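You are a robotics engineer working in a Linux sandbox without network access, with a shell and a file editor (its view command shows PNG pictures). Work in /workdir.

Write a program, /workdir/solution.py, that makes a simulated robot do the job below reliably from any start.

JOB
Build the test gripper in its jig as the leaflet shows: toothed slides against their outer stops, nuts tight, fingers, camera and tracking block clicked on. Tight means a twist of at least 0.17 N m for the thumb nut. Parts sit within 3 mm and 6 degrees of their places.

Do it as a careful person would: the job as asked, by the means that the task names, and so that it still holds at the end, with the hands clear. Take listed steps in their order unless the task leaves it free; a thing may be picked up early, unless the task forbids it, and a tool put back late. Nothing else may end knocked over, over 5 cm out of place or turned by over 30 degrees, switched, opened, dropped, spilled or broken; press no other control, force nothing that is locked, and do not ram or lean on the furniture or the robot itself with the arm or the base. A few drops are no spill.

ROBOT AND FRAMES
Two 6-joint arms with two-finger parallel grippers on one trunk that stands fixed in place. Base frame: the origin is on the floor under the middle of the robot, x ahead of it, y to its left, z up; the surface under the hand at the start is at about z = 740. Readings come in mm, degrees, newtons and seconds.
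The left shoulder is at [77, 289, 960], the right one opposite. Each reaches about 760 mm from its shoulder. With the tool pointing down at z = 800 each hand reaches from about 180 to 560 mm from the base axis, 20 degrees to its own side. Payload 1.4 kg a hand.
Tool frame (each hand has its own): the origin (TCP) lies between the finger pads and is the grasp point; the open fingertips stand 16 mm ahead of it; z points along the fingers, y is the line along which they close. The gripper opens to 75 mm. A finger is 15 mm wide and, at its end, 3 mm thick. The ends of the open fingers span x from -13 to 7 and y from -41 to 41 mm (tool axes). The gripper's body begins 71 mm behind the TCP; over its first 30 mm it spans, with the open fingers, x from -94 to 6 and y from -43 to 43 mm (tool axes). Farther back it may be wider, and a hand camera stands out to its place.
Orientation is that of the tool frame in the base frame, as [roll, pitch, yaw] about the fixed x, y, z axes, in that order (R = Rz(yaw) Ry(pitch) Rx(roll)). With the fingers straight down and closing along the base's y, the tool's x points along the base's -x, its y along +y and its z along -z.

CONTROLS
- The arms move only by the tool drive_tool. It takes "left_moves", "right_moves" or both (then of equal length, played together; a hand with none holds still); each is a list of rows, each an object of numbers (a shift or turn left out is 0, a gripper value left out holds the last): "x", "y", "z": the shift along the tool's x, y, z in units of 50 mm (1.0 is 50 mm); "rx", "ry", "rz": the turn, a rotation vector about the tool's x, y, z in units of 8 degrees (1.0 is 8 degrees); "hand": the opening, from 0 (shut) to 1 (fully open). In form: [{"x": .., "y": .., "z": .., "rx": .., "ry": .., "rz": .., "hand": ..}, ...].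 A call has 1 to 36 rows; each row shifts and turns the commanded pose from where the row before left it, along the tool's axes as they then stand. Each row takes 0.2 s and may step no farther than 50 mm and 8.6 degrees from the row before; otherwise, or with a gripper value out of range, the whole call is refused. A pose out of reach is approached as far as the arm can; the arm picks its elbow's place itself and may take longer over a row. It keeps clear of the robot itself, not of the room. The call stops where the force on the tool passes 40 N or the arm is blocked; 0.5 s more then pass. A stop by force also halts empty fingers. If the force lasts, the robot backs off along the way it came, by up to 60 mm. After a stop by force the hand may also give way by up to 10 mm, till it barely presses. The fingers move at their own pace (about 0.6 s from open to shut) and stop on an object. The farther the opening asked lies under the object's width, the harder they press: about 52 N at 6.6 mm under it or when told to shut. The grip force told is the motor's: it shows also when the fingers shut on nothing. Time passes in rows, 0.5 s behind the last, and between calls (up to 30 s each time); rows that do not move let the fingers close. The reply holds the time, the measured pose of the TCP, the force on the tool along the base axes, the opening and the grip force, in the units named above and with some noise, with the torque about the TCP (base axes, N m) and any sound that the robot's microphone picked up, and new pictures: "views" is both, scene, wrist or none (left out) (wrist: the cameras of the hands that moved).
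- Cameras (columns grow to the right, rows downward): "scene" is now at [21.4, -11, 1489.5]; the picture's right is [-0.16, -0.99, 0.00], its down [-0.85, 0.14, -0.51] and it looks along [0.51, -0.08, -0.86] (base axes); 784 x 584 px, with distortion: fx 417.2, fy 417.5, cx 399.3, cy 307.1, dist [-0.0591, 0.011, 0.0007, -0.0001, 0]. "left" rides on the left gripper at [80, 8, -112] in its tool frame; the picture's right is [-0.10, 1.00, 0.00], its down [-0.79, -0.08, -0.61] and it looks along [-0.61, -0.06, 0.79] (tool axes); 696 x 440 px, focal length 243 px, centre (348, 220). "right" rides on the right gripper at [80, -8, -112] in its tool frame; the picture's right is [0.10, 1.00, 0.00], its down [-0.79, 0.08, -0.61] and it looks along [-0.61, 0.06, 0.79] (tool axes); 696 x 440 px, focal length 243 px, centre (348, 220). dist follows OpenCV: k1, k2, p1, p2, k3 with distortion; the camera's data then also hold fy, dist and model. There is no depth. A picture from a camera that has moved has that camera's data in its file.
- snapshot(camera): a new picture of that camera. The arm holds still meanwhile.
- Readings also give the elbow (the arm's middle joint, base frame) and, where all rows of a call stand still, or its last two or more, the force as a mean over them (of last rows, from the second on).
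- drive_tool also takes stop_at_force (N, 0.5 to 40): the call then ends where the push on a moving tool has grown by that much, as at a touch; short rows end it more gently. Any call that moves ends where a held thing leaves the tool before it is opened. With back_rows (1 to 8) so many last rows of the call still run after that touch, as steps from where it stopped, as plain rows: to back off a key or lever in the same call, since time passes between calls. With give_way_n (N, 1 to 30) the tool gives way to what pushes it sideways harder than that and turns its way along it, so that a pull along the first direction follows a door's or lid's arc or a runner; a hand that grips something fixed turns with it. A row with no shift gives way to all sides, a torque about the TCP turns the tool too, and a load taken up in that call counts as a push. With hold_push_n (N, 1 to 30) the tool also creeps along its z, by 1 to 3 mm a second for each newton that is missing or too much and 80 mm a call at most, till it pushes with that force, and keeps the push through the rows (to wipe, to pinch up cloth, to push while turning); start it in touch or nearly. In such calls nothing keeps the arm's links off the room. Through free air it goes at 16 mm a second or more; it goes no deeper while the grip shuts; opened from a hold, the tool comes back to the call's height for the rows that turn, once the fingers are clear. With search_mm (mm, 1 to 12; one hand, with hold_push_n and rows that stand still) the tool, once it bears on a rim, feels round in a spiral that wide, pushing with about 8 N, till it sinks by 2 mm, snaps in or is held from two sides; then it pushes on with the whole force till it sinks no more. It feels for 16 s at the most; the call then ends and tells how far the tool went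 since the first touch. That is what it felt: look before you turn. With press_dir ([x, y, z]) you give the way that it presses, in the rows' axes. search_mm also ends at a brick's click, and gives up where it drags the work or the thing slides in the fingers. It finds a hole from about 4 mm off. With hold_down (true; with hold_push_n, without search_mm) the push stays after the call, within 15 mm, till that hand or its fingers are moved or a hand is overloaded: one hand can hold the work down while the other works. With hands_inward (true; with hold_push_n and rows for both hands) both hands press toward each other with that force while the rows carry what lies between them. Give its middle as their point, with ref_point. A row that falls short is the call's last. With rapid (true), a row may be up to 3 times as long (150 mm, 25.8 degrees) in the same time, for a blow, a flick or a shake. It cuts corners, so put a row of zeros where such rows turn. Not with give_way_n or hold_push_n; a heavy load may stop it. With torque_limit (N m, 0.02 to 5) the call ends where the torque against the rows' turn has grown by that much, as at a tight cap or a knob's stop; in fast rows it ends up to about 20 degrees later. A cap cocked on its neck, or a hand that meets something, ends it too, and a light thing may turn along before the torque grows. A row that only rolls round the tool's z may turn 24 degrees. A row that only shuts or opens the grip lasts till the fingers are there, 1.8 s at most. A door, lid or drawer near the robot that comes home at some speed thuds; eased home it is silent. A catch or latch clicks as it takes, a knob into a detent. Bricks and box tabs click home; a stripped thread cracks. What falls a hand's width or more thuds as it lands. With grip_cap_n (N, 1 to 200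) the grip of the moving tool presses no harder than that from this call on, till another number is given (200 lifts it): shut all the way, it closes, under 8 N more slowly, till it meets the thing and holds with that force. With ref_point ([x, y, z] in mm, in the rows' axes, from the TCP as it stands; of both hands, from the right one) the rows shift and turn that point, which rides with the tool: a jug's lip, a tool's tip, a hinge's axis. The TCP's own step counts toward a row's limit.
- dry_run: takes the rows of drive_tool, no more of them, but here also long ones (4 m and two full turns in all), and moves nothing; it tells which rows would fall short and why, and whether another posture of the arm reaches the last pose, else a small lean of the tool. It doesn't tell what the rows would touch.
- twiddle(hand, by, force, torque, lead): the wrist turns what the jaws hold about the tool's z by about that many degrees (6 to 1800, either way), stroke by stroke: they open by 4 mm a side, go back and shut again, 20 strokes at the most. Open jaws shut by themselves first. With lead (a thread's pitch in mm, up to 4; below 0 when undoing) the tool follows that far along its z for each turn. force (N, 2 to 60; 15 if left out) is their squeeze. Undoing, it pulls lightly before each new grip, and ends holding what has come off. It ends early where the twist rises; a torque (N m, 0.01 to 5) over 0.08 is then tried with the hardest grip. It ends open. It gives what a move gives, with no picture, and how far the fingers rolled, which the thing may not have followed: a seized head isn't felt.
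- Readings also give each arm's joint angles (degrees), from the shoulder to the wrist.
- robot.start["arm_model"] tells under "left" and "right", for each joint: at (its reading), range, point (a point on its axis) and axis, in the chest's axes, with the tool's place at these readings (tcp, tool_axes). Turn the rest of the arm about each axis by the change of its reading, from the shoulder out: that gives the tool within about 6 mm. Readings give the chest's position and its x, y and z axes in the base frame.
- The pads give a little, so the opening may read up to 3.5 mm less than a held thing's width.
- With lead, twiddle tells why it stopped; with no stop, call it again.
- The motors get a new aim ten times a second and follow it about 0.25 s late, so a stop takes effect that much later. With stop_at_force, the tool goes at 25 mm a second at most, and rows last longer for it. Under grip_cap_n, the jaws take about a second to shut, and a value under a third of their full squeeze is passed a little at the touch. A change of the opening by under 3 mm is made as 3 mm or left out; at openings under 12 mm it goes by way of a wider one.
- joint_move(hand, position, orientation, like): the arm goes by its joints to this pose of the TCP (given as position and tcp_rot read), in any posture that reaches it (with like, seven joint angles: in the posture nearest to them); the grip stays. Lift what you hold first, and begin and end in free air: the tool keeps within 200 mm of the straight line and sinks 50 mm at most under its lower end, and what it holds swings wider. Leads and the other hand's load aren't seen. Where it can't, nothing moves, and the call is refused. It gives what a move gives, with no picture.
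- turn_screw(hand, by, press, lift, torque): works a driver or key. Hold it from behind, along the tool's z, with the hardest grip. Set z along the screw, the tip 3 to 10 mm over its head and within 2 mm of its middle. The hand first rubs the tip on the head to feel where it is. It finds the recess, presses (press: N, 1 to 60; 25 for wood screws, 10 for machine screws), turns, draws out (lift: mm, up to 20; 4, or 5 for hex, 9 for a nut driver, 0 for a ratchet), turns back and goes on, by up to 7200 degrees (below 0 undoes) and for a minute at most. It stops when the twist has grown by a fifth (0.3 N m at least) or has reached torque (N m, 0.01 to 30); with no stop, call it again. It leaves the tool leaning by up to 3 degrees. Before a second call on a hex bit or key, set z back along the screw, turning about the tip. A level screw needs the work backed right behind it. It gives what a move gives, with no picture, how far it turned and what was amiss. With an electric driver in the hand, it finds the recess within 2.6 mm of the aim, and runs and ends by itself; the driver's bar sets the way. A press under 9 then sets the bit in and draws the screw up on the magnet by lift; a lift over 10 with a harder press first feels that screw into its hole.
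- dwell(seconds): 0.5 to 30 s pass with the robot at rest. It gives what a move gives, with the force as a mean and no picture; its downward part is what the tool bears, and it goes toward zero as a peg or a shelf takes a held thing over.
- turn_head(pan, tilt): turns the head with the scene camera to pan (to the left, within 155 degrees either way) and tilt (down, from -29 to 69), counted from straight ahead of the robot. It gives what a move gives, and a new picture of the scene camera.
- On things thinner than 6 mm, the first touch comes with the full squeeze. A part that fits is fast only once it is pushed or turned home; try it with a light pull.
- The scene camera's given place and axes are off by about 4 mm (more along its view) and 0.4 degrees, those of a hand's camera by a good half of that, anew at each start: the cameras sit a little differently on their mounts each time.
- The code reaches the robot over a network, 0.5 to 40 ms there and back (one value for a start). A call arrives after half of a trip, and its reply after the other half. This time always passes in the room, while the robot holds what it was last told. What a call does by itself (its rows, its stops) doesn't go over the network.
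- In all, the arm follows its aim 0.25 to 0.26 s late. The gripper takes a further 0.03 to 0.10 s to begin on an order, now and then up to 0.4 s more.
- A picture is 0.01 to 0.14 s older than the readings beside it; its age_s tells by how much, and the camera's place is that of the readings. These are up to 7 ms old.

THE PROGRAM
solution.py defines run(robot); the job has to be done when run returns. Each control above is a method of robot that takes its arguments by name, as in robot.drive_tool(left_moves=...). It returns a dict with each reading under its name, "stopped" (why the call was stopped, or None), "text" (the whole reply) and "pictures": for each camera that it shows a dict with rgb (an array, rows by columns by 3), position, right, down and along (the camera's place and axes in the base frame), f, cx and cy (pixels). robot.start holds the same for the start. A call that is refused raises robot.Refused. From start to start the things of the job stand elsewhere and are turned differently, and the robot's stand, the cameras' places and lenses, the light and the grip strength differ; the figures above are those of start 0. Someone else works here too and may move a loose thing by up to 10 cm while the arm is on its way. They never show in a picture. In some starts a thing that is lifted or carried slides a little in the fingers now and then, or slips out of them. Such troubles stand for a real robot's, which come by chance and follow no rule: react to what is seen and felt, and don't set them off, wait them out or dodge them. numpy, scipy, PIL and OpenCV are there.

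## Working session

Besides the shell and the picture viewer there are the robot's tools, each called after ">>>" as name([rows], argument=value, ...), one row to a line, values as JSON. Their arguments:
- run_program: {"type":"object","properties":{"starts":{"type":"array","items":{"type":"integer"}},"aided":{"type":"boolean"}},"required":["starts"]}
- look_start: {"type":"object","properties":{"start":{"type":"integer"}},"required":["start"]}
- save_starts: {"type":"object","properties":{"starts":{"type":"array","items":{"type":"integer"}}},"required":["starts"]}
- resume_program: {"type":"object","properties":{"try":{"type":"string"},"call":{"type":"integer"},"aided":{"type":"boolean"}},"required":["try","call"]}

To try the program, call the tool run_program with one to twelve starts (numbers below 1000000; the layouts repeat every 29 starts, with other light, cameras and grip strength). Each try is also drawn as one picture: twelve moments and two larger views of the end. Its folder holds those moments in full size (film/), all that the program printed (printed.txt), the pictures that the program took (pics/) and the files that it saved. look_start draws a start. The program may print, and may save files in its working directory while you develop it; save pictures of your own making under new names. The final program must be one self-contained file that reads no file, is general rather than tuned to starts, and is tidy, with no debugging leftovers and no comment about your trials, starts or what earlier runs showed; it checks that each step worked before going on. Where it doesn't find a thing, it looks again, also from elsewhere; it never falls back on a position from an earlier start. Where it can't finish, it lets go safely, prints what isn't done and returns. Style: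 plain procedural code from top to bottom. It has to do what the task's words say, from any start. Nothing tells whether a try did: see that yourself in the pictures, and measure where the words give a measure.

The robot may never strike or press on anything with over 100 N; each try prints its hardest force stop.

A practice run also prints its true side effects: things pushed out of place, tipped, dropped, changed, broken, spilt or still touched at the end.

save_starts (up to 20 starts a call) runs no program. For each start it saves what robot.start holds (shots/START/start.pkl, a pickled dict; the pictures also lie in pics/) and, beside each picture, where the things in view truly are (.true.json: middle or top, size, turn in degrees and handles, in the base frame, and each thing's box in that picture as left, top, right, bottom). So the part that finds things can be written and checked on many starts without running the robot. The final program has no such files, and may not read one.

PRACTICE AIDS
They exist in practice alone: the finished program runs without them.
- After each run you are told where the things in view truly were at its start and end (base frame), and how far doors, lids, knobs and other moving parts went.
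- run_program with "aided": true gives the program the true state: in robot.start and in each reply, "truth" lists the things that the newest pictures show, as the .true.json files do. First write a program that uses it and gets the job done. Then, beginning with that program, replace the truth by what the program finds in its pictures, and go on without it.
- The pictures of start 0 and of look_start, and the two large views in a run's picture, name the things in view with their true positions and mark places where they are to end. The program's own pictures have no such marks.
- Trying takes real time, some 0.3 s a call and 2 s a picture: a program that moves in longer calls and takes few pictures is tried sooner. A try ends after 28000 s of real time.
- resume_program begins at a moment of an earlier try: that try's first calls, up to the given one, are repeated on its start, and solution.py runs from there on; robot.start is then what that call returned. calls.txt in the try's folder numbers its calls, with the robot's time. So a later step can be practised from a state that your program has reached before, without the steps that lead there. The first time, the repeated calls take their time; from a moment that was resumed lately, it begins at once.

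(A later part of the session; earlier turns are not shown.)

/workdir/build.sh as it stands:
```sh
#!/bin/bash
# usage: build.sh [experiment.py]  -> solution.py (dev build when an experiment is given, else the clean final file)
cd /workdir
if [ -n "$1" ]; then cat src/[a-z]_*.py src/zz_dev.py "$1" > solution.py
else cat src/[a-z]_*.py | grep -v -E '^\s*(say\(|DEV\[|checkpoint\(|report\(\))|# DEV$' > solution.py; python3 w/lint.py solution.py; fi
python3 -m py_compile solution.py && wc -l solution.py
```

View /workdir/w/a.png

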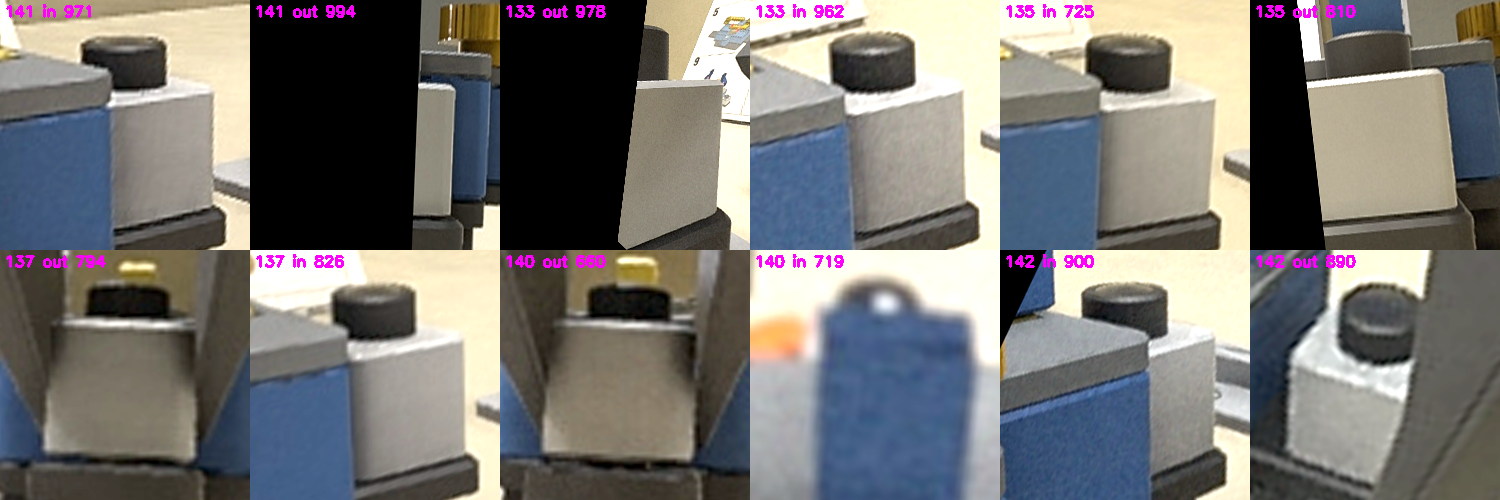

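```bash
cd /workdir && rm -rf old/src_ctx14 && cp -r src old/src_ctx14 && ./build.sh && grep -n -i -E "say\(|DEV|checkpoint|pickle|open\(|imwrite|truth|start [0-9]|trial|earlier run|debug|TODO|XXX" solution.py; head -40 solution.py; sed -n '/^def run_up/,$p' solution.py | sed -n '1,370p'
```

```text
unused top: []
unused in plan_slanted_grasp ['row']
unused in retighten ['attempt']
blank runs: []
2864 solution.py
"""Builds the test gripper in its jig with two arms, following the leaflet.

The parts are known by their dimensions. They are found by colour in the head camera's picture and measured by
fitting their edges to the hand cameras' pictures. One Kalman filter keeps their places and the arms' reading errors.
Each part is picked, regrasped on the table where need be, lined up over its seat by sight and pushed home by feel.
"""

import contextlib
import itertools

import cv2
import numpy as np
from scipy.spatial import ConvexHull, QhullError
from scipy.spatial.transform import Rotation

# ---------------------------------------------------------------------------
# Poses: 4 x 4 matrices, millimetres and degrees
# ---------------------------------------------------------------------------

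Y_AXIS, UP = np.eye(3)[1:]


def pose(R=None, p=(0, 0, 0)):
    T = np.eye(4)
    if R is not None:
        T[:3, :3] = R
    T[:3, 3] = p
    return T


def shift(x=0.0, y=0.0, z=0.0):
    return pose(None, (x, y, z))


def axis_turn(i, j, degrees):
    a = np.radians(degrees)
    T = np.zeros(np.shape(a) + (4, 4)) + np.eye(4)
    T[..., i, i] = T[..., j, j] = np.cos(a)
    T[..., j, i] = np.sin(a)
    T[..., i, j] = -T[..., j, i]
def run_up(hand, near, goal, opening):
    """A joint offset from which every joint comes to near the way it goes on to the goal."""
    q, around = readings_for(hand, near), surroundings(hand)
    back = readings_for(hand, between(near, goal, -1 / gap(near, goal)[0])) - q
    for distance in (15, 25, 35):
        offset = np.where(back > 0, 1, -1) * np.maximum(distance * np.abs(back), 2 * SLACK + 0.3)
        offset = np.clip(q + offset, JOINT_LOW + 1, JOINT_HIGH - 1) - q
        if room_at(hand, q + offset, around, opening, 10.0) > 5:
            break
    return offset


def note_lag(hand, share=0.6):
    arm = ARMS[hand]
    arm["lag"] = share * (arm["q"] - aimed_at(hand)) + (1 - share) * arm.get("lag", 0)


def line_up(hand, near, goal, opening=None):
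    """Goes to near on the way to a goal, with a run-up, and notes the lag."""
    q = readings_for(hand, near)
    ARMS[hand]["run-up"] = run_up(hand, near, goal, opening)
    travel(hand, q + ARMS[hand]["run-up"], opening)
    move(hand, [q], NEAR)
    note_lag(hand, 1)


def close_in(hand, near, goal):
    """Goes back to repeat the run-up, and on through near to the goal."""
    arm, q = ARMS[hand], readings_for(hand, near)
    path = np.vstack([q, q + arm["run-up"], q, straight(hand, near, goal)])
    move(hand, path - arm["lag"], NEAR)


def go_straight(hand, goal, pace=NEAR):
    move(hand, straight(hand, place_of(hand), goal), pace)


def tool_for(thing, T):
    """The pose to ask of a hand so that the part it holds comes to a pose."""
    return T @ inverse(from_twist(ARMS[thing["parent"]]["errors"][JITTER]) @ thing["pose"])


def face(thing, hand, near, goal, opening):
    """Lines a hand up for a part, and makes sure that the part is still there, unless shut jaws hide it."""
    before = place_of(thing)
    park(OTHER[hand])
    line_up(hand, near, goal, opening)
    look(hand)
    missing = not thing["seen"] if opening else thing["seen"] is False
    if missing:
        lose(thing)
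    if missing or gap(before, place_of(thing))[0] > 6:
        raise Trouble(f"the {thing['kind']} is not where it was")


def note_handling(thing):
    """Keeps the head camera's last picture from before a kind of part is first moved."""
    WORLD["handled"].setdefault(thing["kind"], WORLD["picture"])


def reach_for(thing, plan):
    """Sets the open jaws round a part."""
    hand, goal = plan["hand"], place_of(thing) @ plan["tool"]
    face(thing, hand, standoff(goal), goal, plan["opening"])
    for allowed in (1.2, 1.6, 2.2, 3.0):
        goal = place_of(thing) @ plan["tool"]
        close_in(hand, standoff(goal), goal)
        note_lag(hand)
        look(hand)
        miss = length((inverse(place_of(thing) @ plan["tool"]) @ place_of(hand))[:3, 3] * [1, 0.7, 1])
        if thing["seen"] is False or miss > 8:
            break
        if miss < allowed:
            return
    raise Trouble(f"the jaws did not get round the {thing['kind']}")


def grip(thing, plan):
    """Shuts the jaws on a part, which they centre and turn square to themselves."""
    hand = plan["hand"]
    note_handling(thing)
    set_jaws(hand, 0)
    excess = ARMS[hand]["opening"] - plan["width"]
    least, most = (-10, 15) if plan["to"] is None else (-5, 2.5)
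    if not least < excess < most or ARMS[hand]["opening"] < 1.5:
        set_jaws(hand, plan["opening"])
        raise Trouble(f"the jaws did not close on the {thing['kind']} as planned")
    hand_over(thing, hand)
    ARMS[hand]["width"] = ARMS[hand]["opening"]
    if not -5 < excess < 2.5:
        return loosen(thing, place_of(hand), [2, 2, 2, 6, 6, 6])
    frame = thing["pose"] @ plan["grip"]
    pinched = turn_onto(frame[:3, 1], Y_AXIS) @ frame
    pinched[:3, 3] = frame[:3, 3] * [1, 0, 1]
    if gap(frame, pinched)[1] > 5:
        thing["pose"] = pinched @ inverse(plan["grip"])
        loosen(thing, place_of(hand), [2, 0, 2, 0, 5, 0])
    loosen(thing, place_of(hand), [0.3, 3, 0.3, 4, 1, 4])
    hold_to(thing, plan["grip"], pinched, [50, 0.3, 50, 1.1, 50, 1.1])
    if KINDS[thing["kind"]].get("rolls"):
        loosen(thing, place_of(thing), [0, 0, 0, 0, 0, 6])


def check_hold(thing):
    """Looks at the part in the hand; returns whether it has slid."""
    hand, before = thing["parent"], thing["pose"]
    look(hand)
    if ARMS[hand]["opening"] < 1.5:
        forget(thing)
    if held_by(hand) is not thing or ARMS[hand]["opening"] < ARMS[hand]["width"] - 3:
        raise Trouble(f"the {thing['kind']} slipped out of the hand")
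    distance, angle = gap(before, thing["pose"])
    if thing["kind"] == "nut" and angle > 3:
        raise Trouble("the nut has turned in the jaws, and its tilt can't be told from above")
    return distance > 1.5 or angle > 1.5


def is_on_work(thing):
    lowest = apply(place_of(thing), thing["shape"]["hull"])[:, 2].min()
    return lowest > TABLE + 15 and length((middle_of(thing) - middle_of(WORLD["housing"]))[:2]) < 90


def pull_lightly(thing, plan):
    """Begins to lift a part off the work, and lets go again if the arm sags as under the weight of all of it."""
    hand, aim, start = plan["hand"], aimed_at(plan["hand"]), place_of(plan["hand"])
    go_straight(hand, shift(z=20) @ start)
    if (place_of(hand) - start)[2, 3] < 6:
        move(hand, [aim], NEAR)
        let_go(hand, plan["opening"])
        lose(thing)
        raise Trouble(f"the {thing['kind']} is caught in the work")


def pick(thing, plan, shunned):
    """Takes a part and lifts it; a grasp that fails is noted among the shunned."""
    hand = plan["hand"]
    shunned.append(plan["tool"])
    reach_for(thing, plan)
    grip(thing, plan)
    lifted_up = shift(z=plan["lift"]) @ place_of(hand)
    if is_on_work(thing):
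        pull_lightly(thing, plan)
    shunned.pop()
    go_straight(hand, lifted_up)
    check_hold(thing)


def let_go(hand, opening, falls=0.0):
    """Opens the jaws, draws them back and looks at what they held, which may fall by so much."""
    thing = held_by(hand)
    if thing:
        hand_over(thing, None)
        thing.pop("play", None)
        thing["pose"] = shift(z=-falls) @ thing["pose"]
        loosen(thing, np.eye(4), [0.7, 0.7, 0.7 + falls / 3, 1.5, 1.5, 1.5])
    set_jaws(hand, opening)
    go_straight(hand, standoff(place_of(hand)))
    look(hand)


def set_down(thing, T, opening):
    """Stands a held part on the table."""
    hand = thing["parent"]
    for _ in range(3):
        line_up(hand, tool_for(thing, shift(z=15) @ T), tool_for(thing, T))
        if not check_hold(thing):
            break
    close_in(hand, tool_for(thing, shift(z=15) @ T), tool_for(thing, shift(z=-2.5) @ T))
    let_go(hand, opening)
    if not thing["seen"]:
        lose(thing)


def rake(thing, hand, tool, way):
    """Draws a part over the table with the tips of the shut jaws on its top."""
    face(thing, hand, shift(z=20) @ place_of(thing) @ tool, place_of(thing) @ tool, 0)
    note_handling(thing)
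    start = place_of(thing) @ tool
    close_in(hand, shift(z=20) @ start, start)
    path = np.vstack([aimed_at(hand), straight(hand, start, shift(*way) @ start) - ARMS[hand]["lag"]])
    pull = RAKE_PUSH * (0.4 * unit(way) - UP)
    aims = [loaded(hand, q, true_frames(hand, q)[6][:3, 3], pull if i else -RAKE_PUSH * UP) for i, q in enumerate(path)]
    lose(thing)
    move(hand, aims[:1] + aims + [path[-1], raised(hand, path[-1], 30)], NEAR / 2)


# ---------------------------------------------------------------------------
# Fitting a part into its seat
# ---------------------------------------------------------------------------

HOVER, DIP = 9.0, 6.0  # how far above the work the run-up ends, and how far into it a first try goes
SNAP_PUSHES = (14, 18, 22, 27, 32)
PECKS = [(0, 0), (0, 0), (-1.5, 0), (1.5, 0), (0, 1.2), (0, -1.2), (-3, 0), (3, 0), (-1.5, 1.2), (1.5, -1.2),
         (-1.5, -1.2), (1.5, 1.2)]  # along and across the camera's line of sight, along which it judges worst


def seat_of(step, turn=np.eye(4)):
    return place_of(WORLD["built"][step["on"]]) @ step["seat"] @ turn


def miss_of(thing, step):
    """How a part stands as against the nearest of its seats: a shift and a turn in the seat's axes."""
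    return min((to_twist(inverse(seat) @ place_of(thing)) for seat in seat_of(step, alike(step["kind"]))),
               key=lambda twist: length(twist[3:]))


def loaded(hand, q, point, force, torque=(0, 0, 0)):
    """The aim with which an arm that is held at q bears on a point with a force and a torque, in base axes."""
    rates = joint_rates(hand, true_frames(hand, q), point)
    torques = np.degrees(rates[:3].T @ force) / 1000 + rates[3:].T @ torque
    return q + torques * (1 / STIFFNESS + np.maximum(ARMS[hand]["errors"][SAG], 0))


def note_touch():
    """The housing has some play in the jig, and the slides have some along their guides."""
    loosen(WORLD["housing"], np.eye(4), [0.15, 0.15, 0.02, 0.03, 0.03, 0.1])
    for slide in things_of("slide"):
        if slide["parent"] is WORLD["housing"]:
            loosen(slide, place_of(slide), [0.4, 0, 0, 0, 0, 0])


def press(thing, q, force, wiggle=0.0):
    """Bears down on a held part from an aim, wiggling it round and about its axis. The load is taken off again
    within the call, or the arm would count as blocked."""
    hand, point = thing["parent"], place_of(thing)[:3, 3]
    sways = wiggle * rz(np.arange(0, 720, 90) if wiggle else np.zeros(2))[:, :3, 0]
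    twists = 0.03 * wiggle * np.sin(np.arange(len(sways)))
    path = [loaded(hand, q, point, sway - force * UP, twist * UP) for sway, twist in zip(sways, twists)]
    steady = loaded(hand, q, point, -force * UP)
    drive(hand, [steady] + path + [steady, q], CARRY)
    note_touch()


def has_snapped(step):
    return step["snaps"] and WORLD["snapped"]


def enter(thing, step, turn, peck):
    """One try at starting a held part into its seat; returns whether it went in."""
    hand, entry = thing["parent"], step["entry"]
    started = (entry + max(entry - DIP, step["free"])) / 2

    def at(height):
        return tool_for(thing, shift(*peck, height) @ seat_of(step, turn))

    for allowed in (0.8, 1.0, 1.3, 2.0, 3.0):
        close_in(hand, at(entry + HOVER), at(entry + 4))
        note_lag(hand)
        check_hold(thing)
        if length((place_of(thing) - shift(*peck) @ seat_of(step))[:2, 3]) < allowed:
            break
    path = straight(hand, place_of(hand), at(entry - DIP)) - ARMS[hand]["lag"]
    move(hand, path, NEAR)
    note_touch()
    check_hold(thing)
    nudge = 5 if thing["shape"]["reach"] < 45 else 3
    for firmness, highest in ((1, np.inf), (1.8, entry - 1)):  # firmly only where it has found the chamfer
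        if started < miss_of(thing, step)[2] < highest:
            press(thing, path[-1], firmness * nudge, firmness * 1.5)
            check_hold(thing)
    return miss_of(thing, step)[2] < started or has_snapped(step)


def push_home(thing, step, turn, height):
    """Leads a started part down to a height over its seat and pushes it if need be; returns whether it is home."""
    hand = thing["parent"]
    goal = tool_for(thing, shift(z=height - 1) @ seat_of(step, turn))
    path = straight(hand, place_of(hand), goal) - ARMS[hand]["lag"]
    move(hand, path, NEAR)
    for force in (0, 6) + (SNAP_PUSHES if step["snaps"] else (8, 10)):
        if force:
            press(thing, path[-1], force, 1.5 * (force <= 10))
        check_hold(thing)
        over = miss_of(thing, step)[2] - height
        if WORLD["snapped"] if step["snaps"] else over < (2.5 if force else 1.5):
            return True
        if force > 6 and over > step["free"] + 4:
            break
    return False


def lowest_hold(thing, step, turn, opening):
    """How far over its seat a part has to be let go for the jaws to stay clear of the work."""
    around, widths = thing_shapes(), (ARMS[thing["parent"]]["opening"], opening)
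    for height in np.arange(0, step["drop"], 1.0):
        tool = shift(z=height) @ seat_of(step, turn) @ inverse(thing["pose"])
        if all(clearance(jaw_shapes(tool, width), around, 1.0) > 0.7 for width in widths):
            return height
    return step["drop"]


def build_on(thing, step):
    """Notes a part as part of the work."""
    mate = WORLD["built"][step["on"]]
    hand_over(thing, mate)
    thing.pop("play", None)
    seat = min(step["seat"] @ alike(step["kind"]), key=lambda seat: gap(seat, thing["pose"])[1])
    loosen(thing, np.eye(4), [0.2, 0.2, 0.2 + abs(miss_of(thing, step)[2]), 0.3, 0.3, 0.3])
    hold_to(thing, np.eye(4), seat, [0.3, 0.3, 0.3, 0.4, 0.4, 0.7])
    WORLD["built"][step["label"]] = thing
    note_touch()


def put_in(thing, step, plan):
    """Fits a held part into its seat and lets go of it."""
    hand, turn, jams = thing["parent"], alike(step["kind"])[plan["seat"]], 0
    for _ in range(3):
        near = tool_for(thing, shift(z=step["entry"] + HOVER + 3) @ seat_of(step, turn))
        line_up(hand, near, shift(z=-10) @ near)
        if not check_hold(thing):
            break
    sight = rz(heading((place_of(thing) - place_of(hand) @ CAMERA_MOUNT[hand])[:, 3]))[:2, :2]
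    for peck in PECKS:
        if enter(thing, step, turn, sight @ peck):
            if step["kind"] == "nut":
                return let_go(hand, plan["release"])
            height = lowest_hold(thing, step, turn, plan["release"])
            thing["play"] = [0, 0, 3, 0, 0, 0]
            if push_home(thing, step, turn, height):
                if step["snaps"]:
                    build_on(thing, step)
                return let_go(hand, plan["release"], max(0.0, miss_of(thing, step)[2]))
            go_straight(hand, tool_for(thing, shift(z=step["entry"] + HOVER) @ seat_of(step, turn)))
            del thing["play"]
            jams += 1
            if jams == 3:
                break
    raise Trouble(f"the {step['label']} does not go in")


def snap_on(thing, step, plan):
    """Once a part has been heard to snap on it belongs to the work, whatever comes after, and is never pulled at."""
    WORLD["snapped"] = False
    try:
        put_in(thing, step, plan)
    finally:
        if WORLD["snapped"] and step["label"] not in WORLD["built"]:
            forget(thing)
            THINGS.append(thing)
            build_on(thing, step)


# ---------------------------------------------------------------------------
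# The thumb nuts: a leaning hand turns them stroke by stroke about their studs
# ---------------------------------------------------------------------------

STROKE_STEP, NUT_OPENING, NUT_PITCH = 7.0, 41.0, 1.0
TIGHT_AFTER = {0.4: 1, 0.22: 3, 0.17: 8}  # so many strokes with such a twist, in N m as read, make a nut tight


def plan_strokes(nut, step):
    """The hand and the tool's poses on the seated nut, in clockwise order, of the longest free stroke."""
    around, choices = thing_shapes(nut) + WORLD["clutter"], []
    for hand, lean in itertools.product(HANDS, range(10, 61, 10)):
        tools = rz(-np.arange(0, 480, STROKE_STEP)) @ shift(z=14) @ ry(180 - lean) @ shift(1.5, 0, -11)
        q, count = readings_for(hand, seat_of(step, tools)), 0
        for i in range(len(tools)):
            free = (joint_room(q[i]) > 7 and q[i, 2] > 55 and trunk_room(hand, q[i]) > 10
                    and clearance(arm_shapes(hand, q[i], NUT_OPENING), around, 2.5) >= 2.5)
            count = min(count + 1, 18) if free else 0
            if count > 3:
                cost = lean / 10 - count + np.maximum(80 - q[i + 1 - count:i + 1, 2], 0).mean() / 8
                choices.append((cost, hand, tools[i + 1 - count:i + 1]))
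    if not choices:
        raise Trouble(f"there is no room to turn the {step['label']}")
    return min(choices, key=lambda choice: choice[0])[1:]


def stroke(nut, step, hand, tools):
    """Grips the nut and turns it, lets go and swings back over it; returns the twist at the stroke's end."""
```

```bash
cd /workdir && cat src/l_nuts.py src/m_job.py | grep -v -E '^\s*(say\(|DEV\[|checkpoint\(|report\(\))|# DEV$'
```

```text
# ---------------------------------------------------------------------------
# The thumb nuts: a leaning hand turns them stroke by stroke about their studs
# ---------------------------------------------------------------------------

STROKE_STEP, NUT_OPENING, NUT_PITCH = 7.0, 41.0, 1.0
TIGHT_AFTER = {0.4: 1, 0.22: 3, 0.17: 8}  # so many strokes with such a twist, in N m as read, make a nut tight


def plan_strokes(nut, step):
    """The hand and the tool's poses on the seated nut, in clockwise order, of the longest free stroke."""
    around, choices = thing_shapes(nut) + WORLD["clutter"], []
    for hand, lean in itertools.product(HANDS, range(10, 61, 10)):
        tools = rz(-np.arange(0, 480, STROKE_STEP)) @ shift(z=14) @ ry(180 - lean) @ shift(1.5, 0, -11)
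        q, count = readings_for(hand, seat_of(step, tools)), 0
        for i in range(len(tools)):
            free = (joint_room(q[i]) > 7 and q[i, 2] > 55 and trunk_room(hand, q[i]) > 10
                    and clearance(arm_shapes(hand, q[i], NUT_OPENING), around, 2.5) >= 2.5)
            count = min(count + 1, 18) if free else 0
            if count > 3:
                cost = lean / 10 - count + np.maximum(80 - q[i + 1 - count:i + 1, 2], 0).mean() / 8
                choices.append((cost, hand, tools[i + 1 - count:i + 1]))
    if not choices:
        raise Trouble(f"there is no room to turn the {step['label']}")
    return min(choices, key=lambda choice: choice[0])[1:]


def stroke(nut, step, hand, tools):
    """Grips the nut and turns it, lets go and swings back over it; returns the twist at the stroke's end."""
    arm, seat = ARMS[hand], shift(z=max(0.0, miss_of(nut, step)[2])) @ seat_of(step)
    move(hand, [readings_for(hand, seat @ tools[0]) - arm["lag"]], NEAR)
    note_lag(hand, 0.4)
    set_jaws(hand, 0)
    gripped = abs(arm["opening"] - 24) < 3
    reply = drive(hand, readings_for(hand, seat @ tools), TRAVEL) if gripped else None
    turned = np.argmin([gap(seat @ tool, place_of(hand))[1] for tool in tools])
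    set_jaws(hand, NUT_OPENING)
    move(hand, readings_for(hand, shift(z=10) @ seat @ tools[turned::-1]) - arm["lag"], TRAVEL)
    if not gripped:
        raise Trouble(f"the jaws missed the {step['label']}")
    return reply[hand + "_wrist_torque"][2]


def screw_down(nut, step):
    """Turns a nut that stands on its stud until it is down and tight."""
    hand, tools = plan_strokes(nut, step)
    park(OTHER[hand])
    first = shift(z=miss_of(nut, step)[2]) @ seat_of(step, tools[0])
    line_up(hand, shift(z=10) @ first, first, NUT_OPENING)
    per_stroke = NUT_PITCH * STROKE_STEP * (len(tools) - 1) / 360
    twists = []
    for count in range(int((miss_of(nut, step)[2] + 3) / per_stroke * 1.3) + 10):
        if count % 4 == 0:
            loosen(nut, np.eye(4), [0.2, 0.2, 0.3 + 4 * per_stroke, 0.5, 0.5, 0])
            look(hand)
            if nut["seen"] is False or length(miss_of(nut, step)[:2]) > 3:
                raise Trouble(f"the {step['label']} is off its stud")
        twists.append(stroke(nut, step, hand, tools))
        if any(np.sum(np.array(twists) > twist) >= strokes for twist, strokes in TIGHT_AFTER.items()):
            loosen(nut, np.eye(4), [0.2, 0.2, 1, 0.5, 0.5, 0])
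            go_straight(hand, standoff(place_of(hand)))
            look(hand)
            return
    raise Trouble(f"the {step['label']} does not get tight")


def retighten(attempt):
    """The second nut may settle the stack under the first."""
    screw_down(WORLD["built"]["far thumb nut"], step_named("far thumb nut"))


# ---------------------------------------------------------------------------
# The job: each step is tried until it is seen to be done
# ---------------------------------------------------------------------------

ATTEMPTS = 7
MISHAPS = (Trouble, ValueError, ArithmeticError, QhullError, cv2.error)  # an odd picture may also upset a fit
AWKWARD = 45.0  # the cost of a slanted grasp from which on the part is rather raked


def back_off(hand):
    """Draws a hand out of wherever it is; returns the part that it still holds."""
    if ARMS[hand]["opening"] < 1.5:
        forget(held_by(hand))
    thing = held_by(hand)
    if not thing and ARMS[hand]["squeeze"] > 10:
        set_jaws(hand, ARMS[hand]["opening"] + 12)
    tool = place_of(hand)
    if room_at(hand, ARMS[hand]["q"], surroundings(hand), None, 20.0) < 15:
        path = straight(hand, tool, shift(z=45) @ tool if thing else standoff(tool))
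        drive(hand, np.clip(path, JOINT_LOW, JOINT_HIGH), NEAR)
    return thing


def put_aside(thing):
    """Stands a held part on a free spot of the table, firmly if the hand can, or else as it hangs."""
    hand, around = thing["parent"], surroundings(thing["parent"])
    opening, hanging = min(WIDE_OPEN, ARMS[hand]["opening"] + 14), DOWN @ thing["pose"]
    lowest = min(apply(hanging, thing["shape"]["hull"])[:, 2].min(), apply(DOWN, HAND_CORNERS)[:, 2].min())
    hanging = shift(*-hanging[:2, 3], 4 - lowest) @ hanging
    for rests in (steady_poses(thing["kind"]), resting_poses(thing["kind"]), [hanging]):
        places = np.array([shift(*spot, TABLE) @ rz(yaw) @ rest for spot in free_spots(thing, 3)
                           for rest in rests for yaw in range(0, 360, 15)])
        tools = tool_for(thing, places)
        for i in np.argsort(angle_between(tools[:, :3, 2], -UP)):
            q = readings_for(hand, np.array([shift(z=3) @ tools[i], standoff(tools[i])]))
            if (joint_room(q).min() > 5 and trunk_room(hand, q).min() > 10
                    and room_at(hand, q[0], around, opening, 2.0) > 1):
                return set_down(thing, places[i], opening)
    raise Trouble(f"no place was found to set the {thing['kind']} down")


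def clear_hands():
    """Brings both hands empty to their parking places."""
    for hand in HANDS:
        thing = back_off(hand)
        if thing:
            put_aside(thing)
            lose(thing)
    for hand in HANDS:
        park(hand)


def keep_trying(action, *arguments):
    """Does something, with cleared hands anew after each trouble."""
    for attempt in range(ATTEMPTS):
        try:
            if attempt:
                clear_hands()
            return action(attempt, *arguments)
        except MISHAPS as trouble:
            print(f"Trouble: {trouble}.")
    raise Trouble("too many tries have failed")


def survey(attempt):
    """Finds the workplace, from another angle with each attempt."""
    call("turn_head", pan=(0, 7, -7)[attempt % 3], tilt=57 - 2 * (attempt // 3))
    find_workplace()
    for hand in HANDS:
        calibrate(hand)
    take_stock()
    if not things_of("card"):
        find_card()


def is_at_seat(thing, step):
    return length((middle_of(thing) - apply(seat_of(step), thing["shape"]["centre"]))[:2]) < 20


def loose_parts(step):
    """The parts that may serve for a step; one that is already at the seat or on the work comes before all others."""
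    parts = [thing for thing in things_of(step["kind"]) if is_loose(thing)]
    return [thing for thing in parts if is_at_seat(thing, step)] or list(filter(is_on_work, parts)) or parts


def search_seat(step, attempt):
    """Looks at a seat and notes the part that stands in or over it, if there is one."""
    kind, seat = step["kind"], seat_of(step)
    for thing in loose_parts(step):
        if is_at_seat(thing, step):
            forget(thing)
    place = apply(seat, KINDS[kind]["shape"]["centre"])
    hand = hand_for(place)
    view = go_and_look(hand, place, sight_cost(bearing(hand, place) + (0, 45, -45)[attempt % 3], 42))
    fits = [fit_guess(view, kind, shift(z=z) @ seat, [2.5, 2.5, 2.5, 4, 4, 5])
            for z in np.arange(0, step["entry"] + 5, 4)]
    best = max(filter(None, fits), key=lambda fit: fit["merit"], default=None)
    if best and best["met"] > 0.55 and ("faint" in KINDS[kind] or colour_fill(view, kind, best["place"])[0] > 0.6):
        thing = add_thing(kind, best["place"], [2, 2, 2, 3, 3, 3])
        if not measure(view, thing):
            forget(thing)


def find_parts(step, attempt):
    """Brings the knowledge of the table up to date and returns the parts that may serve for a step. A part that keeps
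    giving trouble may lie in an odd way, so it is then sought as a fallen one."""
    take_stock()
    if attempt in (3, 5) and step["kind"] in WORLD["handled"]:
        for thing in loose_parts(step):
            forget(thing)
    if attempt and step["on"] != "housing":
        find_slide(step["label"].split()[0], attempt)
    if step["label"] in WORLD["tried"]:
        search_seat(step, attempt)
    if surplus(step["kind"]) < 0 and step["kind"] in WORLD["handled"]:
        find_fallen(step["kind"], attempt)
    if not loose_parts(step) and step["kind"] == "card":
        find_card()
    if not loose_parts(step):
        doubtful = [thing for thing in THINGS if surplus(thing["kind"]) > 0 or attempt == 3 and thing["kind"] != "card"]
        for thing in doubtful:
            lose(thing)
        take_stock(3 + attempt)
    if not loose_parts(step):
        raise Trouble(f"the {step['label']} was not found")
    return loose_parts(step)


def plan_fetch(thing, step, shunned):
    """The next carry on a part's way. A block that lies may have its marker anywhere, so it is first stood up."""
    if thing["kind"] == "pinion":
        find_bore(thing)
    seats = list(shift(z=step["drop"]) @ seat_of(step, alike(step["kind"])))
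    lift = max(LIFT, step["entry"] + 15 if is_at_seat(thing, step) else 0)
    plan = not thing.get("unread") and plan_grasp(thing, lift, seats, step["entry"] + 25 - step["drop"], shunned)
    if plan:
        return dict(plan, fits=plan["seat"] is not None)
    return plan_topple(thing, lift, shunned) or plan_slanted_grasp(thing, lift, shunned)


def draw_nearer(step):
    """Rakes a part that is hard to grip to where there is more room and reach; returns whether it could."""
    for thing in loose_parts(step):
        nearer = hand_for(middle_of(thing))
        for hand in (nearer, OTHER[nearer]):
            plan = plan_rake(thing, hand)
            if plan:
                rake(thing, hand, *plan)
                take_stock(3)
                return True
    return False


def fetch(step, shunned):
    """Picks up a part for a step in a way that lets it be fitted; returns it with the plan."""
    for _ in range(7):
        plans = [plan for plan in [plan_fetch(thing, step, shunned) for thing in loose_parts(step)] if plan]
        if all(plan["to"] is None and plan["cost"] > AWKWARD for plan in plans) and draw_nearer(step):
            continue
        if not plans:
            raise Trouble(f"no way was found to take the {step['label']}")
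        plan = min(plans, key=lambda plan: (plan["to"] is None, plan["cost"]))
        thing = plan["thing"]
        pick(thing, plan, shunned)
        if plan.get("fits"):
            return thing, plan
        if plan["to"] is None:
            put_aside(thing)
        else:
            set_down(thing, plan["to"], plan["release"])
        if not thing["seen"] or plan["seat"] is not None:
            lose(thing)
            take_stock(3)
    raise Trouble(f"the {step['label']} could not be brought into a fit hold")


def is_seated(thing, step, height=2.2):
    """Only a slide can be down and yet aside of its seat, so the others are allowed what a picture may err by."""
    miss, aside = miss_of(thing, step), 2.2 if step["kind"] == "slide" else 3.5
    return length(miss[:2]) < aside and -5 < miss[2] < height and length(miss[3:]) < 4


def do_step(attempt, step, shunned):
    """Fits a step's part, unless it is seen to be in its seat already, and checks it."""
    if step["label"] in WORLD["built"]:
        return
    thing = find_parts(step, attempt)[0]
    if step["snaps"] or not is_seated(thing, step, step["entry"] - 0.5 if step["kind"] == "nut" else 2.2):
        thing, plan = fetch(step, shunned)
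        WORLD["tried"].add(step["label"])
        shunned.append(plan["tool"])
        if step["snaps"]:
            return snap_on(thing, step, plan)
        put_in(thing, step, plan)
        if not thing["seen"]:
            raise Trouble(f"the {step['label']} is not seen in its seat")
    if step["kind"] == "nut":
        screw_down(thing, step)
    if not is_seated(thing, step):
        raise Trouble(f"the {step['label']} does not sit right")
    build_on(thing, step)


def draw_out(attempt, hand):
    """Sees whether the finger on a hand's side wears its tip and its slide stands at the outer stop; if not, the tip
    is put on again and the slide is drawn out by the finger."""
    do_step(attempt, step_named(hand + " fingertip"), [])
    step, slide, finger = step_named(hand + " slide"), WORLD["built"][hand + " slide"], WORLD["built"][hand + " finger"]
    outward = place_of(slide)[:3, 0]
    for force in (4, 6, None):
        park(OTHER[hand])
        loosen(slide, place_of(slide), [1.5 + 2 * attempt, 0, 0, 0, 0, 0])
        go_and_look(hand, middle_of(finger), sight_cost((0, 25, -25)[attempt % 3], 35))
        if WORLD["built"][hand + " fingertip"]["seen"] is False:
            forget(WORLD["built"].pop(hand + " fingertip"))
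            raise Trouble(f"the {hand} fingertip is not seen on its finger")
        if finger["seen"] and miss_of(slide, step)[0] > (-1 if force == 4 else -1.5):
            return
        if not finger["seen"] or not force:
            raise Trouble(f"the {step['label']} is not seen at its outer stop")
        plan = plan_grasp(finger, 0, [place_of(finger)], 0, [])
        if not plan:
            raise Trouble(f"no way was found to draw the {step['label']} out")
        reach_for(finger, plan)
        set_jaws(plan["hand"], 0)
        aims = [loaded(plan["hand"], aimed_at(plan["hand"]), place_of(slide)[:3, 3], share * (force * outward - 2 * UP))
                for share in (1, 1, 1, 1, 0.2)]
        move(plan["hand"], aims, NEAR)
        let_go(plan["hand"], plan["opening"])


def run(robot):
    begin(robot)
    try:
        for hand in HANDS:
            move(hand, [raised(hand, ARMS[hand]["q"], 40), parked(hand)], TRAVEL)
        keep_trying(survey)
        for step in STEPS:
            keep_trying(do_step, step, [])
            print(f"The {step['label']} is in place.")
            if step["label"] == "near thumb nut":
                keep_trying(retighten)
        for hand in HANDS:
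            keep_trying(draw_out, hand)
        print("The gripper is built.")
    except Trouble as trouble:
        missing = [step["label"] for step in STEPS if step["label"] not in WORLD["built"]]
        print(f"Stopped, as {trouble}. Not done: {', '.join(missing + ['the last check of the slides'])}.")
    with contextlib.suppress(*MISHAPS):
        clear_hands()
```

```bash
cd /workdir && grep -n -i -E "stop" runs/069_start142/calls.txt | cut -c1-260 | head; grep -n -i -E "stop|PRINT|plan|SLID" runs/069_start142/out.txt | tail -32 | cut -c1-220
```

```text
462:[672 t1274 r1208]   look right hous48 jig69 rack61 deck72 cove77 slid52 fing79 came63 bloc79 nut79 nut76 
464:[675 t1277 r1211]   look right hous81 rack63 deck69 cove76 slid69 fing88 came75 bloc78 nut81 nut79 
465:[675 t1277 r1211] PRINT The left finger is in place.
468:[677 t1283 r1216] right finger plan right regrasp cost 85.0 w 18.2 36.2 36.2 grip [0.  3.  8.5] tcp [-0.   11.78 15.3 ] lean 30 q [ 43.  36. 114.  -1.  78. -12.]
469:[680 t1291 r1219]   look right hous69 jig65 rack53 deck73 cove79 slid55 fing78 came77 
475:[687 t1301 r1226]   look right hous67 jig65 rack48 deck81 cove75 slid?42 fing78 came68 [5.26, 5.24] 
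477:[690 t1307 r1230]   look right hous57 jig78 deck69 cove72 slid58 fing77 came70 
478:[694 t1314 r1233]   look right hous57 jig80 rack51 deck67 cove74 slid68 fing82 came72 
480:[694 t1314 r1234] right finger plan left regrasp cost 65.2 w 8.1 26.1 26.1 grip [-9.  3. 44.] tcp [-9.   13.28 48.2 ] lean 60 q [ 27.  44. 100.  36.  29. -95.]
490:[710 t1345 r1250] right finger plan left seat cost 29.9 w 16.0 34.0 34.0 grip [-9.  0. 44.] tcp [-12.3    0.    46.71] lean 30 q [ 26.  43.  74.  44.  63. -61.]
491:[713 t1352 r1253]   look left hous49 jig66 deck76 cove73 slid68 fing87 fing78 came63 bloc79 nut71 
492:[715 t1355 r1254]   look left hous52 jig65 rack70 deck75 cove69 slid70 fing83 fing80 came54 bloc75 nut71 
494:[717 t1359 r1256]   look left hous52 jig66 rack73 deck78 cove66 slid65 fing81 fing80 came52 bloc77 nut74 
496:[719 t1364 r1258]   look left hous51 jig64 rack74 deck77 cove69 slid74 fing79 fing81 came75 bloc73 nut74 
499:[722 t1367 r1261]   look left hous56 jig66 rack63 deck77 cove73 slid73 fing75 fing79 came64 bloc76 nut77 
501:[725 t1372 r1264]   look left hous91 jig54 rack53 deck69 cove77 slid55 fing68 fing79 came79 nut84 nut88 
502:[727 t1375 r1266]   look left hous75 jig59 rack60 deck68 cove76 slid56 fing68 fing82 came88 nut84 nut89 
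514:[738 t1387 r1286] PRINT The right finger is in place.
518:[740 t1392 r1293] left fingertip plan left seat cost 35.7 w 22 40 40 grip [ 0.  0. 10.] tcp [ 4.2   0.   20.28] lean 30 q [  9.  39.  89.  43.  60. 100.]
538:[764 t1426 r1323] PRINT The left fingertip is in place.
542:[766 t1430 r1330] right fingertip plan left SLANT cost 16.1 w 22 40 None grip [ 0.  0. 10.] tcp [-8.11  1.75 21.38] lean 31 q [17. 67. 52. 26. 91.  4.]
555:[785 t1463 r1348] right fingertip plan left seat cost 33.5 w 14 32 32 grip [ 0.  0. 10.] tcp [-0.    5.17 19.82] lean 20 q [ 32.  43.  71.  45. 100.  30.]
562:[795 t1478 r1356]    SLID tip [-0.29  1.44  3.5   6.91 -0.29  0.18] 0.1 0.7
647:[878 t1583 r1530] PRINT Trouble: the right fingertip does not go in.
657:[895 t1618 r1551] right fingertip plan left seat cost 39.2 w 22 40 40 grip [ 0.  0. 10.] tcp [ 5.17 -0.   19.82] lean 20 q [ 28.  48.  62.  56.  72. -60.]
693:[935 t1668 r1607]   TEXT stopped in row 10 (left hand): the force on the tool passed its limit at 40 N (the readings are from after the stop); the commanded pose is now the measured one ['stopped in row 10 (left hand
700:[942 t1673 r1613] PRINT The right fingertip is in place.
703:[944 t1677 r1616]   slide True [-0.49 -0.14  0.36 -0.55 -0.07  0.27]
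705:[947 t1686 r1618]   slide True [-1.52 -0.28  0.16  0.33  0.1  -0.12]
706:[947 t1686 r1618] right slide plan left seat cost 29.5 w 16.0 34.0 34.0 grip [-9.  0. 44.] tcp [-12.3    0.    46.71] lean 30 q [ 25.  44.  73.  45.  62. -61.]
712:[961 t1717 r1634]   slide True [ 0.11 -0.28  0.16  0.33  0.1  -0.12]
713:[961 t1717 r1634] PRINT The gripper is built.
```

```bash
cd /workdir && cat src/h_move.py | grep -v -E '^\s*(say\(|DEV\[|checkpoint\(|report\(\))|# DEV$'
```

```text
# ---------------------------------------------------------------------------
# Moving an arm; paths are lists of joint readings
# ---------------------------------------------------------------------------

TRAVEL, CARRY, NEAR = 40.0, 30.0, 10.0  # millimetres a row
ROW_UNITS = np.array([50, 50, 50, 8, 8, 8])
STRETCHED = 32.0  # an arm whose elbow has been straighter than this takes longer to come to rest
ARM_TO_ARM = 25.0  # kept between the arms on top of any other margin


def call(control, driven=(), **arguments):
    try:
        reply = getattr(WORLD["robot"], control)(**arguments)
    except WORLD["robot"].Refused as refusal:
        raise Trouble(f"the robot refused a call: {refusal}") from refusal
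    WORLD["snapped"] |= any(line.startswith("heard") and "snap" in line for line in reply["text"].splitlines())
    if "left_position" in reply:
        take_readings(reply, driven)
    return reply


def aimed_at(hand):
    return joints_for(hand, ARMS[hand]["aim"])


def in_steps(hand, start, end, pace):
    """The joint angles on from start to end, in steps of at most pace millimetres and a like turn."""
    tools = link_frames(hand, np.linspace(start, end, 7))[6]
    distance, angle = 6 * np.max([gap(a, b) for a, b in zip(tools, tools[1:])], 0)
    return np.linspace(start, end, 2 + int(max(distance / pace, angle / min(7.5, pace / 4))))[1:]


def rows_through(aim, tools):
    """The rows that lead an aim through tool poses, rounded as the robot rounds them, and the aim after each."""
    rows, aims = [], []
    for T in tools:
        twist = to_twist(inverse(aim) @ T)
        twist = np.r_[twist[:3].round(1), twist[3:].round(2)]
        aim = aim @ from_twist(twist)
        rows.append(dict(zip(("x", "y", "z", "rx", "ry", "rz"), (twist / ROW_UNITS).tolist())))
        aims.append(aim)
    return rows, aims


def reset_aim(hand, reply):
    """After a stop the arm's aim is not known; a move by the joints to where it stands sets it anew."""
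    ARMS[hand]["aim"] = read_pose(reply, hand)
    with contextlib.suppress(Trouble):
        call("joint_move", [hand], hand=hand, position=reply[hand + "_position"], orientation=reply[hand + "_tcp_rot"],
             like=reply[hand + "_joint angles"])


def drive(hand, path, pace, opening=None, **options):
    """Leads the arm's aim along a path and lets the arm settle; the reply tells whether it was stopped."""
    arm, joints = ARMS[hand], [aimed_at(hand)]
    for q in path:
        if joint_room(q) < -1:
            raise Trouble(f"the {hand} arm can't reach as far as it should")
        joints += list(in_steps(hand, joints[-1], q, pace))
    pause = 8 if min(q[2] for q in joints) < STRETCHED else 1
    rows, aims = rows_through(arm["aim"], link_frames(hand, np.array(joints[1:] + joints[-1:] * pause))[6])
    if opening is not None:
        rows[0]["hand"] = float(np.clip(opening / WIDE_OPEN, 0, 1))
    for first in range(0, len(rows), 36):
        reply = call("drive_tool", [hand], **{hand + "_moves": rows[first:first + 36]}, **options)
        arm["aim"] = aims[first:first + 36][-1]
        if reply["stopped"] or "out of reach" in reply["text"]:
            if "left the tool" in reply["text"]:
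                forget(held_by(hand))
            reset_aim(hand, reply)
            return dict(reply, stopped=reply["stopped"] or "it fell short")
    return reply


def move(hand, path, pace, opening=None):
    """A drive that is to meet nothing."""
    stopped = drive(hand, path, pace, opening)["stopped"]
    if stopped:
        raise Trouble(f"the {hand} arm was stopped: {stopped}")


def set_jaws(hand, opening):
    """Opening is tried anew after a stop. Shutting is not, as the hand gives way and would grip elsewhere."""
    row = dict(hand=float(np.clip(opening / WIDE_OPEN, 0, 1)))
    for _ in range(3 if opening else 1):
        reply = call("drive_tool", **{hand + "_moves": [row, {}, {}]})
        if not reply["stopped"]:
            return
        reset_aim(hand, reply)
    raise Trouble(f"the {hand} jaws were stopped: {reply['stopped']}")


def straight(hand, start, end):
    """The path on which the tool goes straight from one true pose to another."""
    count = 2 + int(gap(start, end)[0] / 12)
    return readings_for(hand, np.array([between(start, end, f) for f in np.linspace(0, 1, count)[1:]]))


def surroundings(hand, *but):
    return thing_shapes(*but) + WORLD["clutter"], arm_shapes(OTHER[hand])


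def room_at(hand, q, around, opening, enough):
    """How far the arm, with what it holds, is from all round it at these readings."""
    shapes = arm_shapes(hand, q, opening)
    return min(clearance(shapes, around[0], enough), clearance(shapes, around[1], enough + ARM_TO_ARM) - ARM_TO_ARM,
               trunk_room(hand, q) + 20)


def is_free(hand, path, around, opening, margins):
    """Whether a path keeps its margins, which hold at its start and its end and widen away from them."""
    spacing = 6.0
    steps = np.vstack([in_steps(hand, a, b, spacing) for a, b in zip(path, path[1:])])
    i = 0
    while i < len(steps):
        needed = min(25.0, margins[0] + 0.2 * spacing * i, margins[1] + 0.2 * spacing * (len(steps) - 1 - i))
        room = room_at(hand, steps[i], around, opening, 90.0)
        if room < needed:
            return False
        i += 1 + int((room - 0.7 * needed) / (1.5 * spacing))
    return True


def raised(hand, q, height):
    """Readings near q at which the tool is higher by so much."""
    for _ in range(3):
        rates = joint_rates(hand, link_frames(hand, q), link_frames(hand, q)[6][:3, 3])
        q = q + rates.T @ np.linalg.solve(rates @ rates.T + 0.5 * np.eye(6), [0, 0, height / 3, 0, 0, 0])
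    return np.clip(q, JOINT_LOW + 2, JOINT_HIGH - 5)


def parked(hand):
    return joints_for(hand, shift(230, -500 * SIDE[hand], 1010) @ rz(-45 * SIDE[hand]) @ DOWN)


def free_path(hand, goal, opening):
    """A path to the goal that keeps clear of everything; None if there is none."""
    start, around = ARMS[hand]["q"], surroundings(hand)
    margins = [min(room, 0.4 * room) - 2 for room in (room_at(hand, q, around, opening, 30.0) for q in (start, goal))]
    heights = [(0, 0), (40, 40), (80, 80), (30, 130), (130, 30), (140, 140)]
    for middle in ([], [raised(hand, (start + goal) / 2, 160)], [parked(hand)]):
        for first, last in heights:
            rising, sinking = [raised(hand, start, first)] * (first > 0), [raised(hand, goal, last)] * (last > 0)
            path = rising + middle + sinking + [goal]
            if is_free(hand, [start] + path, around, opening, margins):
                return path
    return None


def travel(hand, goal, opening=None):
    """Takes the arm to these readings round all that is known."""
    if np.abs(goal - ARMS[hand]["q"]).max() > 1.5 or opening is not None:
        path = free_path(hand, goal, max(ARMS[hand]["opening"], opening or 0))
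        if path is None:
            raise Trouble(f"the {hand} arm found no free way")
        move(hand, path, CARRY if held_by(hand) else TRAVEL, opening)


def park(hand):
    travel(hand, parked(hand))
```

```bash
cd /workdir && sed -n '555,580p;640,702p' runs/069_start142/out.txt | cut -c1-190 | sed -E 's/(hous|jig|rack|deck|cove|came|bloc|nut)[?!]?[0-9]+ //g'
```

```text
[785 t1463 r1348] right fingertip plan left seat cost 33.5 w 14 32 32 grip [ 0.  0. 10.] tcp [-0.    5.17 19.82] lean 20 q [ 32.  43.  71.  45. 100.  30.]
[788 t1468 r1350]   look left tip53 
[790 t1471 r1351]   look left tip52 [1.28, 1.29] 
[790 t1471 r1351]   at grasp: miss [-0.67 -1.74 -0.22 -0.49 -0.1   0.35] lag [-0.09 -0.45  0.08 -0.08 -0.26 -0.13]
[792 t1475 r1353]   look left tip52 
[792 t1475 r1353]   at grasp: miss [-0.12 -0.68  0.14 -0.19 -0.03  0.2 ] lag [-0.06 -0.43  0.08 -0.04 -0.26 -0.19]
[793 t1476 r1354]   width 12.7 14 54.8
[795 t1478 r1356]    SLID tip [-0.29  1.44  3.5   6.91 -0.29  0.18] 0.1 0.7
[795 t1478 r1356]   look left tip70 
[795 t1478 r1356]   in hand True [-0.25  1.08  4.09  6.71 -0.28  0.17] [0.36 1.11 0.64 1.13 1.01 1.12]
[798 t1484 r1361]   look left fing77 fing68 tip75 tip88 
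[800 t1486 r1364]   look left fing81 fing71 tip72 tip89 
[800 t1486 r1364]   hover [0. 0.] [ 0.41  0.54 20.18  0.22 -0.13 -0.23] [-0.22 -0.76  0.34 -0.14 -0.46 -0.42]
[802 t1488 r1367]   look left fing79 fing68 tip73 tip85 
[802 t1488 r1367]   dip [-0.14 -1.64 19.02 -0.54 -0.42  0.03]
[804 t1491 r1375]   look left fing81 fing67 tip74 tip84 
[804 t1491 r1375]   nudged 1 [-0.55 -2.72 19.   -0.86 -0.29  0.37]
[806 t1494 r1378]   look left fing80 fing71 tip76 tip88 
[806 t1494 r1378]   hover [0. 0.] [ 0.17 -0.08 19.2   0.32 -0.61  0.02] [-0.17 -0.48 -0.12  0.32 -0.3  -0.36]
[808 t1495 r1381]   look left fing80 fing67 tip78 tip84 
[808 t1495 r1381]   dip [-0.04 -2.15 19.01 -0.95 -0.03  0.21]
[810 t1498 r1388]   look left fing80 fing71 tip75 tip87 
[810 t1498 r1388]   nudged 1 [-0.49 -3.22 18.93 -1.41 -0.02  0.28]
[812 t1501 r1392]   look left fing81 fing64 tip78 tip87 
[812 t1501 r1392]   hover [-1.49  0.13] [-0.22  1.89 19.29 -0.1  -0.13  0.17] [-0.16 -0.51  0.05  0.13 -0.14 -0.33]
[814 t1502 r1395]   look left fing80 fing70 tip76 tip86 
[874 t1578 r1521]   look left fing78 fing73 tip77 tip90 
[874 t1578 r1521]   hover [1.6  1.06] [ 0.94 -2.26 20.39 -0.03  0.4   0.09] [-0.23 -0.52 -0.01  0.1  -0.23 -0.13]
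[876 t1580 r1524]   look left fing83 fing72 tip77 tip86 
[876 t1580 r1524]   dip [ 0.95 -3.85 18.84 -0.9  -0.23  0.22]
[878 t1583 r1530]   look left fing82 fing72 tip76 tip85 
[878 t1583 r1530]   nudged 1 [ 0.48 -4.76 18.85 -1.32 -0.19  0.21]
[878 t1583 r1530] 
[878 t1583 r1530] PRINT Trouble: the right fingertip does not go in.
[882 t1591 r1538]   look left fing80 tip76 tip97 
[886 t1597 r1541]   look left fing83 tip58 tip84 
[888 t1602 r1543]   look scene  
[890 t1607 r1545]   look right fing87 fing75 tip85 
[890 t1607 r1545]   recognise [380.   0. 750.] 456 [4] -> ('tip', array([0., 0., 1.])) 0.6
[893 t1616 r1549]   look left fing84 fing63 tip87 
[895 t1618 r1551]   look left fing78 fing67 tip86 
[895 t1618 r1551]   search seat (0.32858378690391304, (0.01, 1.0), array([-9.  , -3.84, 17.19, -1.89,  0.14,  1.04]))
[895 t1618 r1551]   seated? None [ -49.62  115.5  -104.37   -0.15   -0.03    0.18]
[895 t1618 r1551] right fingertip plan left seat cost 39.2 w 22 40 40 grip [ 0.  0. 10.] tcp [ 5.17 -0.   19.82] lean 20 q [ 28.  48.  62.  56.  72. -60.]
[898 t1624 r1554]   look left fing69 tip83 
[900 t1628 r1555]   look left tip77 
[900 t1628 r1555]   at grasp: miss [ 0.48 -0.34 -0.25  0.15 -0.03 -0.03] lag [-0.2  -0.34 -0.12  0.2  -0.46 -0.4 ]
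[901 t1629 r1556]   width 20.2 22 55.3
[903 t1631 r1558]   look left fing59 tip84 
[903 t1631 r1558]   in hand True [-0.89 -0.01  0.42 -0.08  0.5  -0.08] [0.42 0.32 0.39 0.88 0.84 0.98]
[906 t1636 r1560]   look left fing73 fing74 tip72 tip86 
[908 t1637 r1562]   look left fing76 fing78 tip77 tip85 
[908 t1637 r1562]   hover [0. 0.] [ 0.25 -0.27 21.96 -0.25  0.15 -0.1 ] [-0.07  0.7  -0.05  0.17 -0.12 -0.05]
[910 t1639 r1563]   look left fing74 fing82 tip73 tip84 
[910 t1639 r1563]   dip [-0.53 -2.03 15.42 -0.8   0.5  -0.16]
[912 t1642 r1569]   look left fing76 fing77 tip74 tip87 
[912 t1642 r1569]   nudged 1 [-2.07 -4.53 15.31 -1.55  0.45  0.11]
[914 t1644 r1572]   look left fing76 fing77 tip71 tip84 
[914 t1644 r1572]   hover [0. 0.] [-0.2   1.12 21.74 -0.    0.05  0.03] [-0.07  0.47  0.09  0.2  -0.11 -0.03]
[916 t1646 r1573]   look left fing75 fing78 tip71 tip88 
[916 t1646 r1573]   hover [0. 0.] [-0.6  -2.06 23.54 -0.44  0.29  0.1 ] [-0.08  0.44 -0.34  0.36 -0.05  0.02]
[918 t1647 r1575]   look left fing72 fing81 tip70 tip85 
[918 t1647 r1575]   hover [0. 0.] [ 0.1   0.9  18.01  0.13  0.06  0.09] [-0.09  0.35  0.07  0.04 -0.12  0.08]
[920 t1648 r1576]   look left fing72 fing85 tip74 tip84 
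[920 t1648 r1576]   dip [-1.1  -0.92 14.61 -0.29  0.3   0.02]
[922 t1652 r1582]   look left fing72 fing85 tip75 tip85 
[922 t1652 r1582]   nudged 1 [-0.75 -0.48 15.04 -0.49  0.29 -0.14]
[924 t1654 r1584]   look left fing69 fing83 tip74 tip84 
[924 t1654 r1584]   hover [0.12 1.49] [ 1.6   0.24 18.5   0.06 -0.03 -0.25] [-0.02  0.37  0.12 -0.02 -0.11  0.01]
[926 t1655 r1586]   look left fing72 fing85 tip76 tip85 
[926 t1655 r1586]   dip [ 0.77 -0.93 14.36 -0.38  0.14 -0.18]
[928 t1658 r1591]   look left fing72 fing83 tip72 tip85 
[928 t1658 r1591]   nudged 1 [-0.34 -1.77 16.02 -0.59  0.45 -0.06]
[930 t1660 r1593]   look left fing74 fing80 tip74 tip85 
[930 t1660 r1593]   hover [-0.12 -1.49] [-1.17 -0.47 21.2   0.09  0.06 -0.24] [-0.05  0.56 -0.47  0.43 -0.23 -0.2 ]
[932 t1662 r1595]   look left fing71 fing82 tip75 tip84 
[932 t1662 r1595]   dip [-0.96 -0.12 13.38 -0.08 -0.    0.17]
[934 t1665 r1601]   look left fing70 fing80 tip74 tip85 
[934 t1665 r1601]   nudged 1 [-1.11 -0.41 13.72 -0.46 -0.16  0.24]
[935 t1668 r1607]   TEXT stopped in row 10 (left hand): the force on the tool passed its limit at 40 N (the readings are from after the stop); the commanded pose is now the measured one ['st
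[937 t1668 r1608]   look left fing74 fing76 tip73 tip86 
[937 t1668 r1608]   nudged 1.8 [ 0.4  -0.54 -0.56 -0.26 -0.44 -0.09]
[939 t1670 r1611]   look left fing74 fing73 tip73 tip86 
[939 t1670 r1611]   pushed 0 [ 0.37 -0.4  -0.43 -0.14 -0.22 -0.04] [ 1.5 -0.8  0.2]
[942 t1673 r1613]   look left fing71 fing80 tip74 tip89 
[942 t1673 r1613]   seated? True [ 0.39 -0.47 -0.55 -0.03  0.05 -0.12]
[942 t1673 r1613] PRINT The right fingertip is in place.
[942 t1673 r1613] CHECKPOINT s15 call 942
[944 t1677 r1616]   look left fing69 fing80 tip89 tip86 
```

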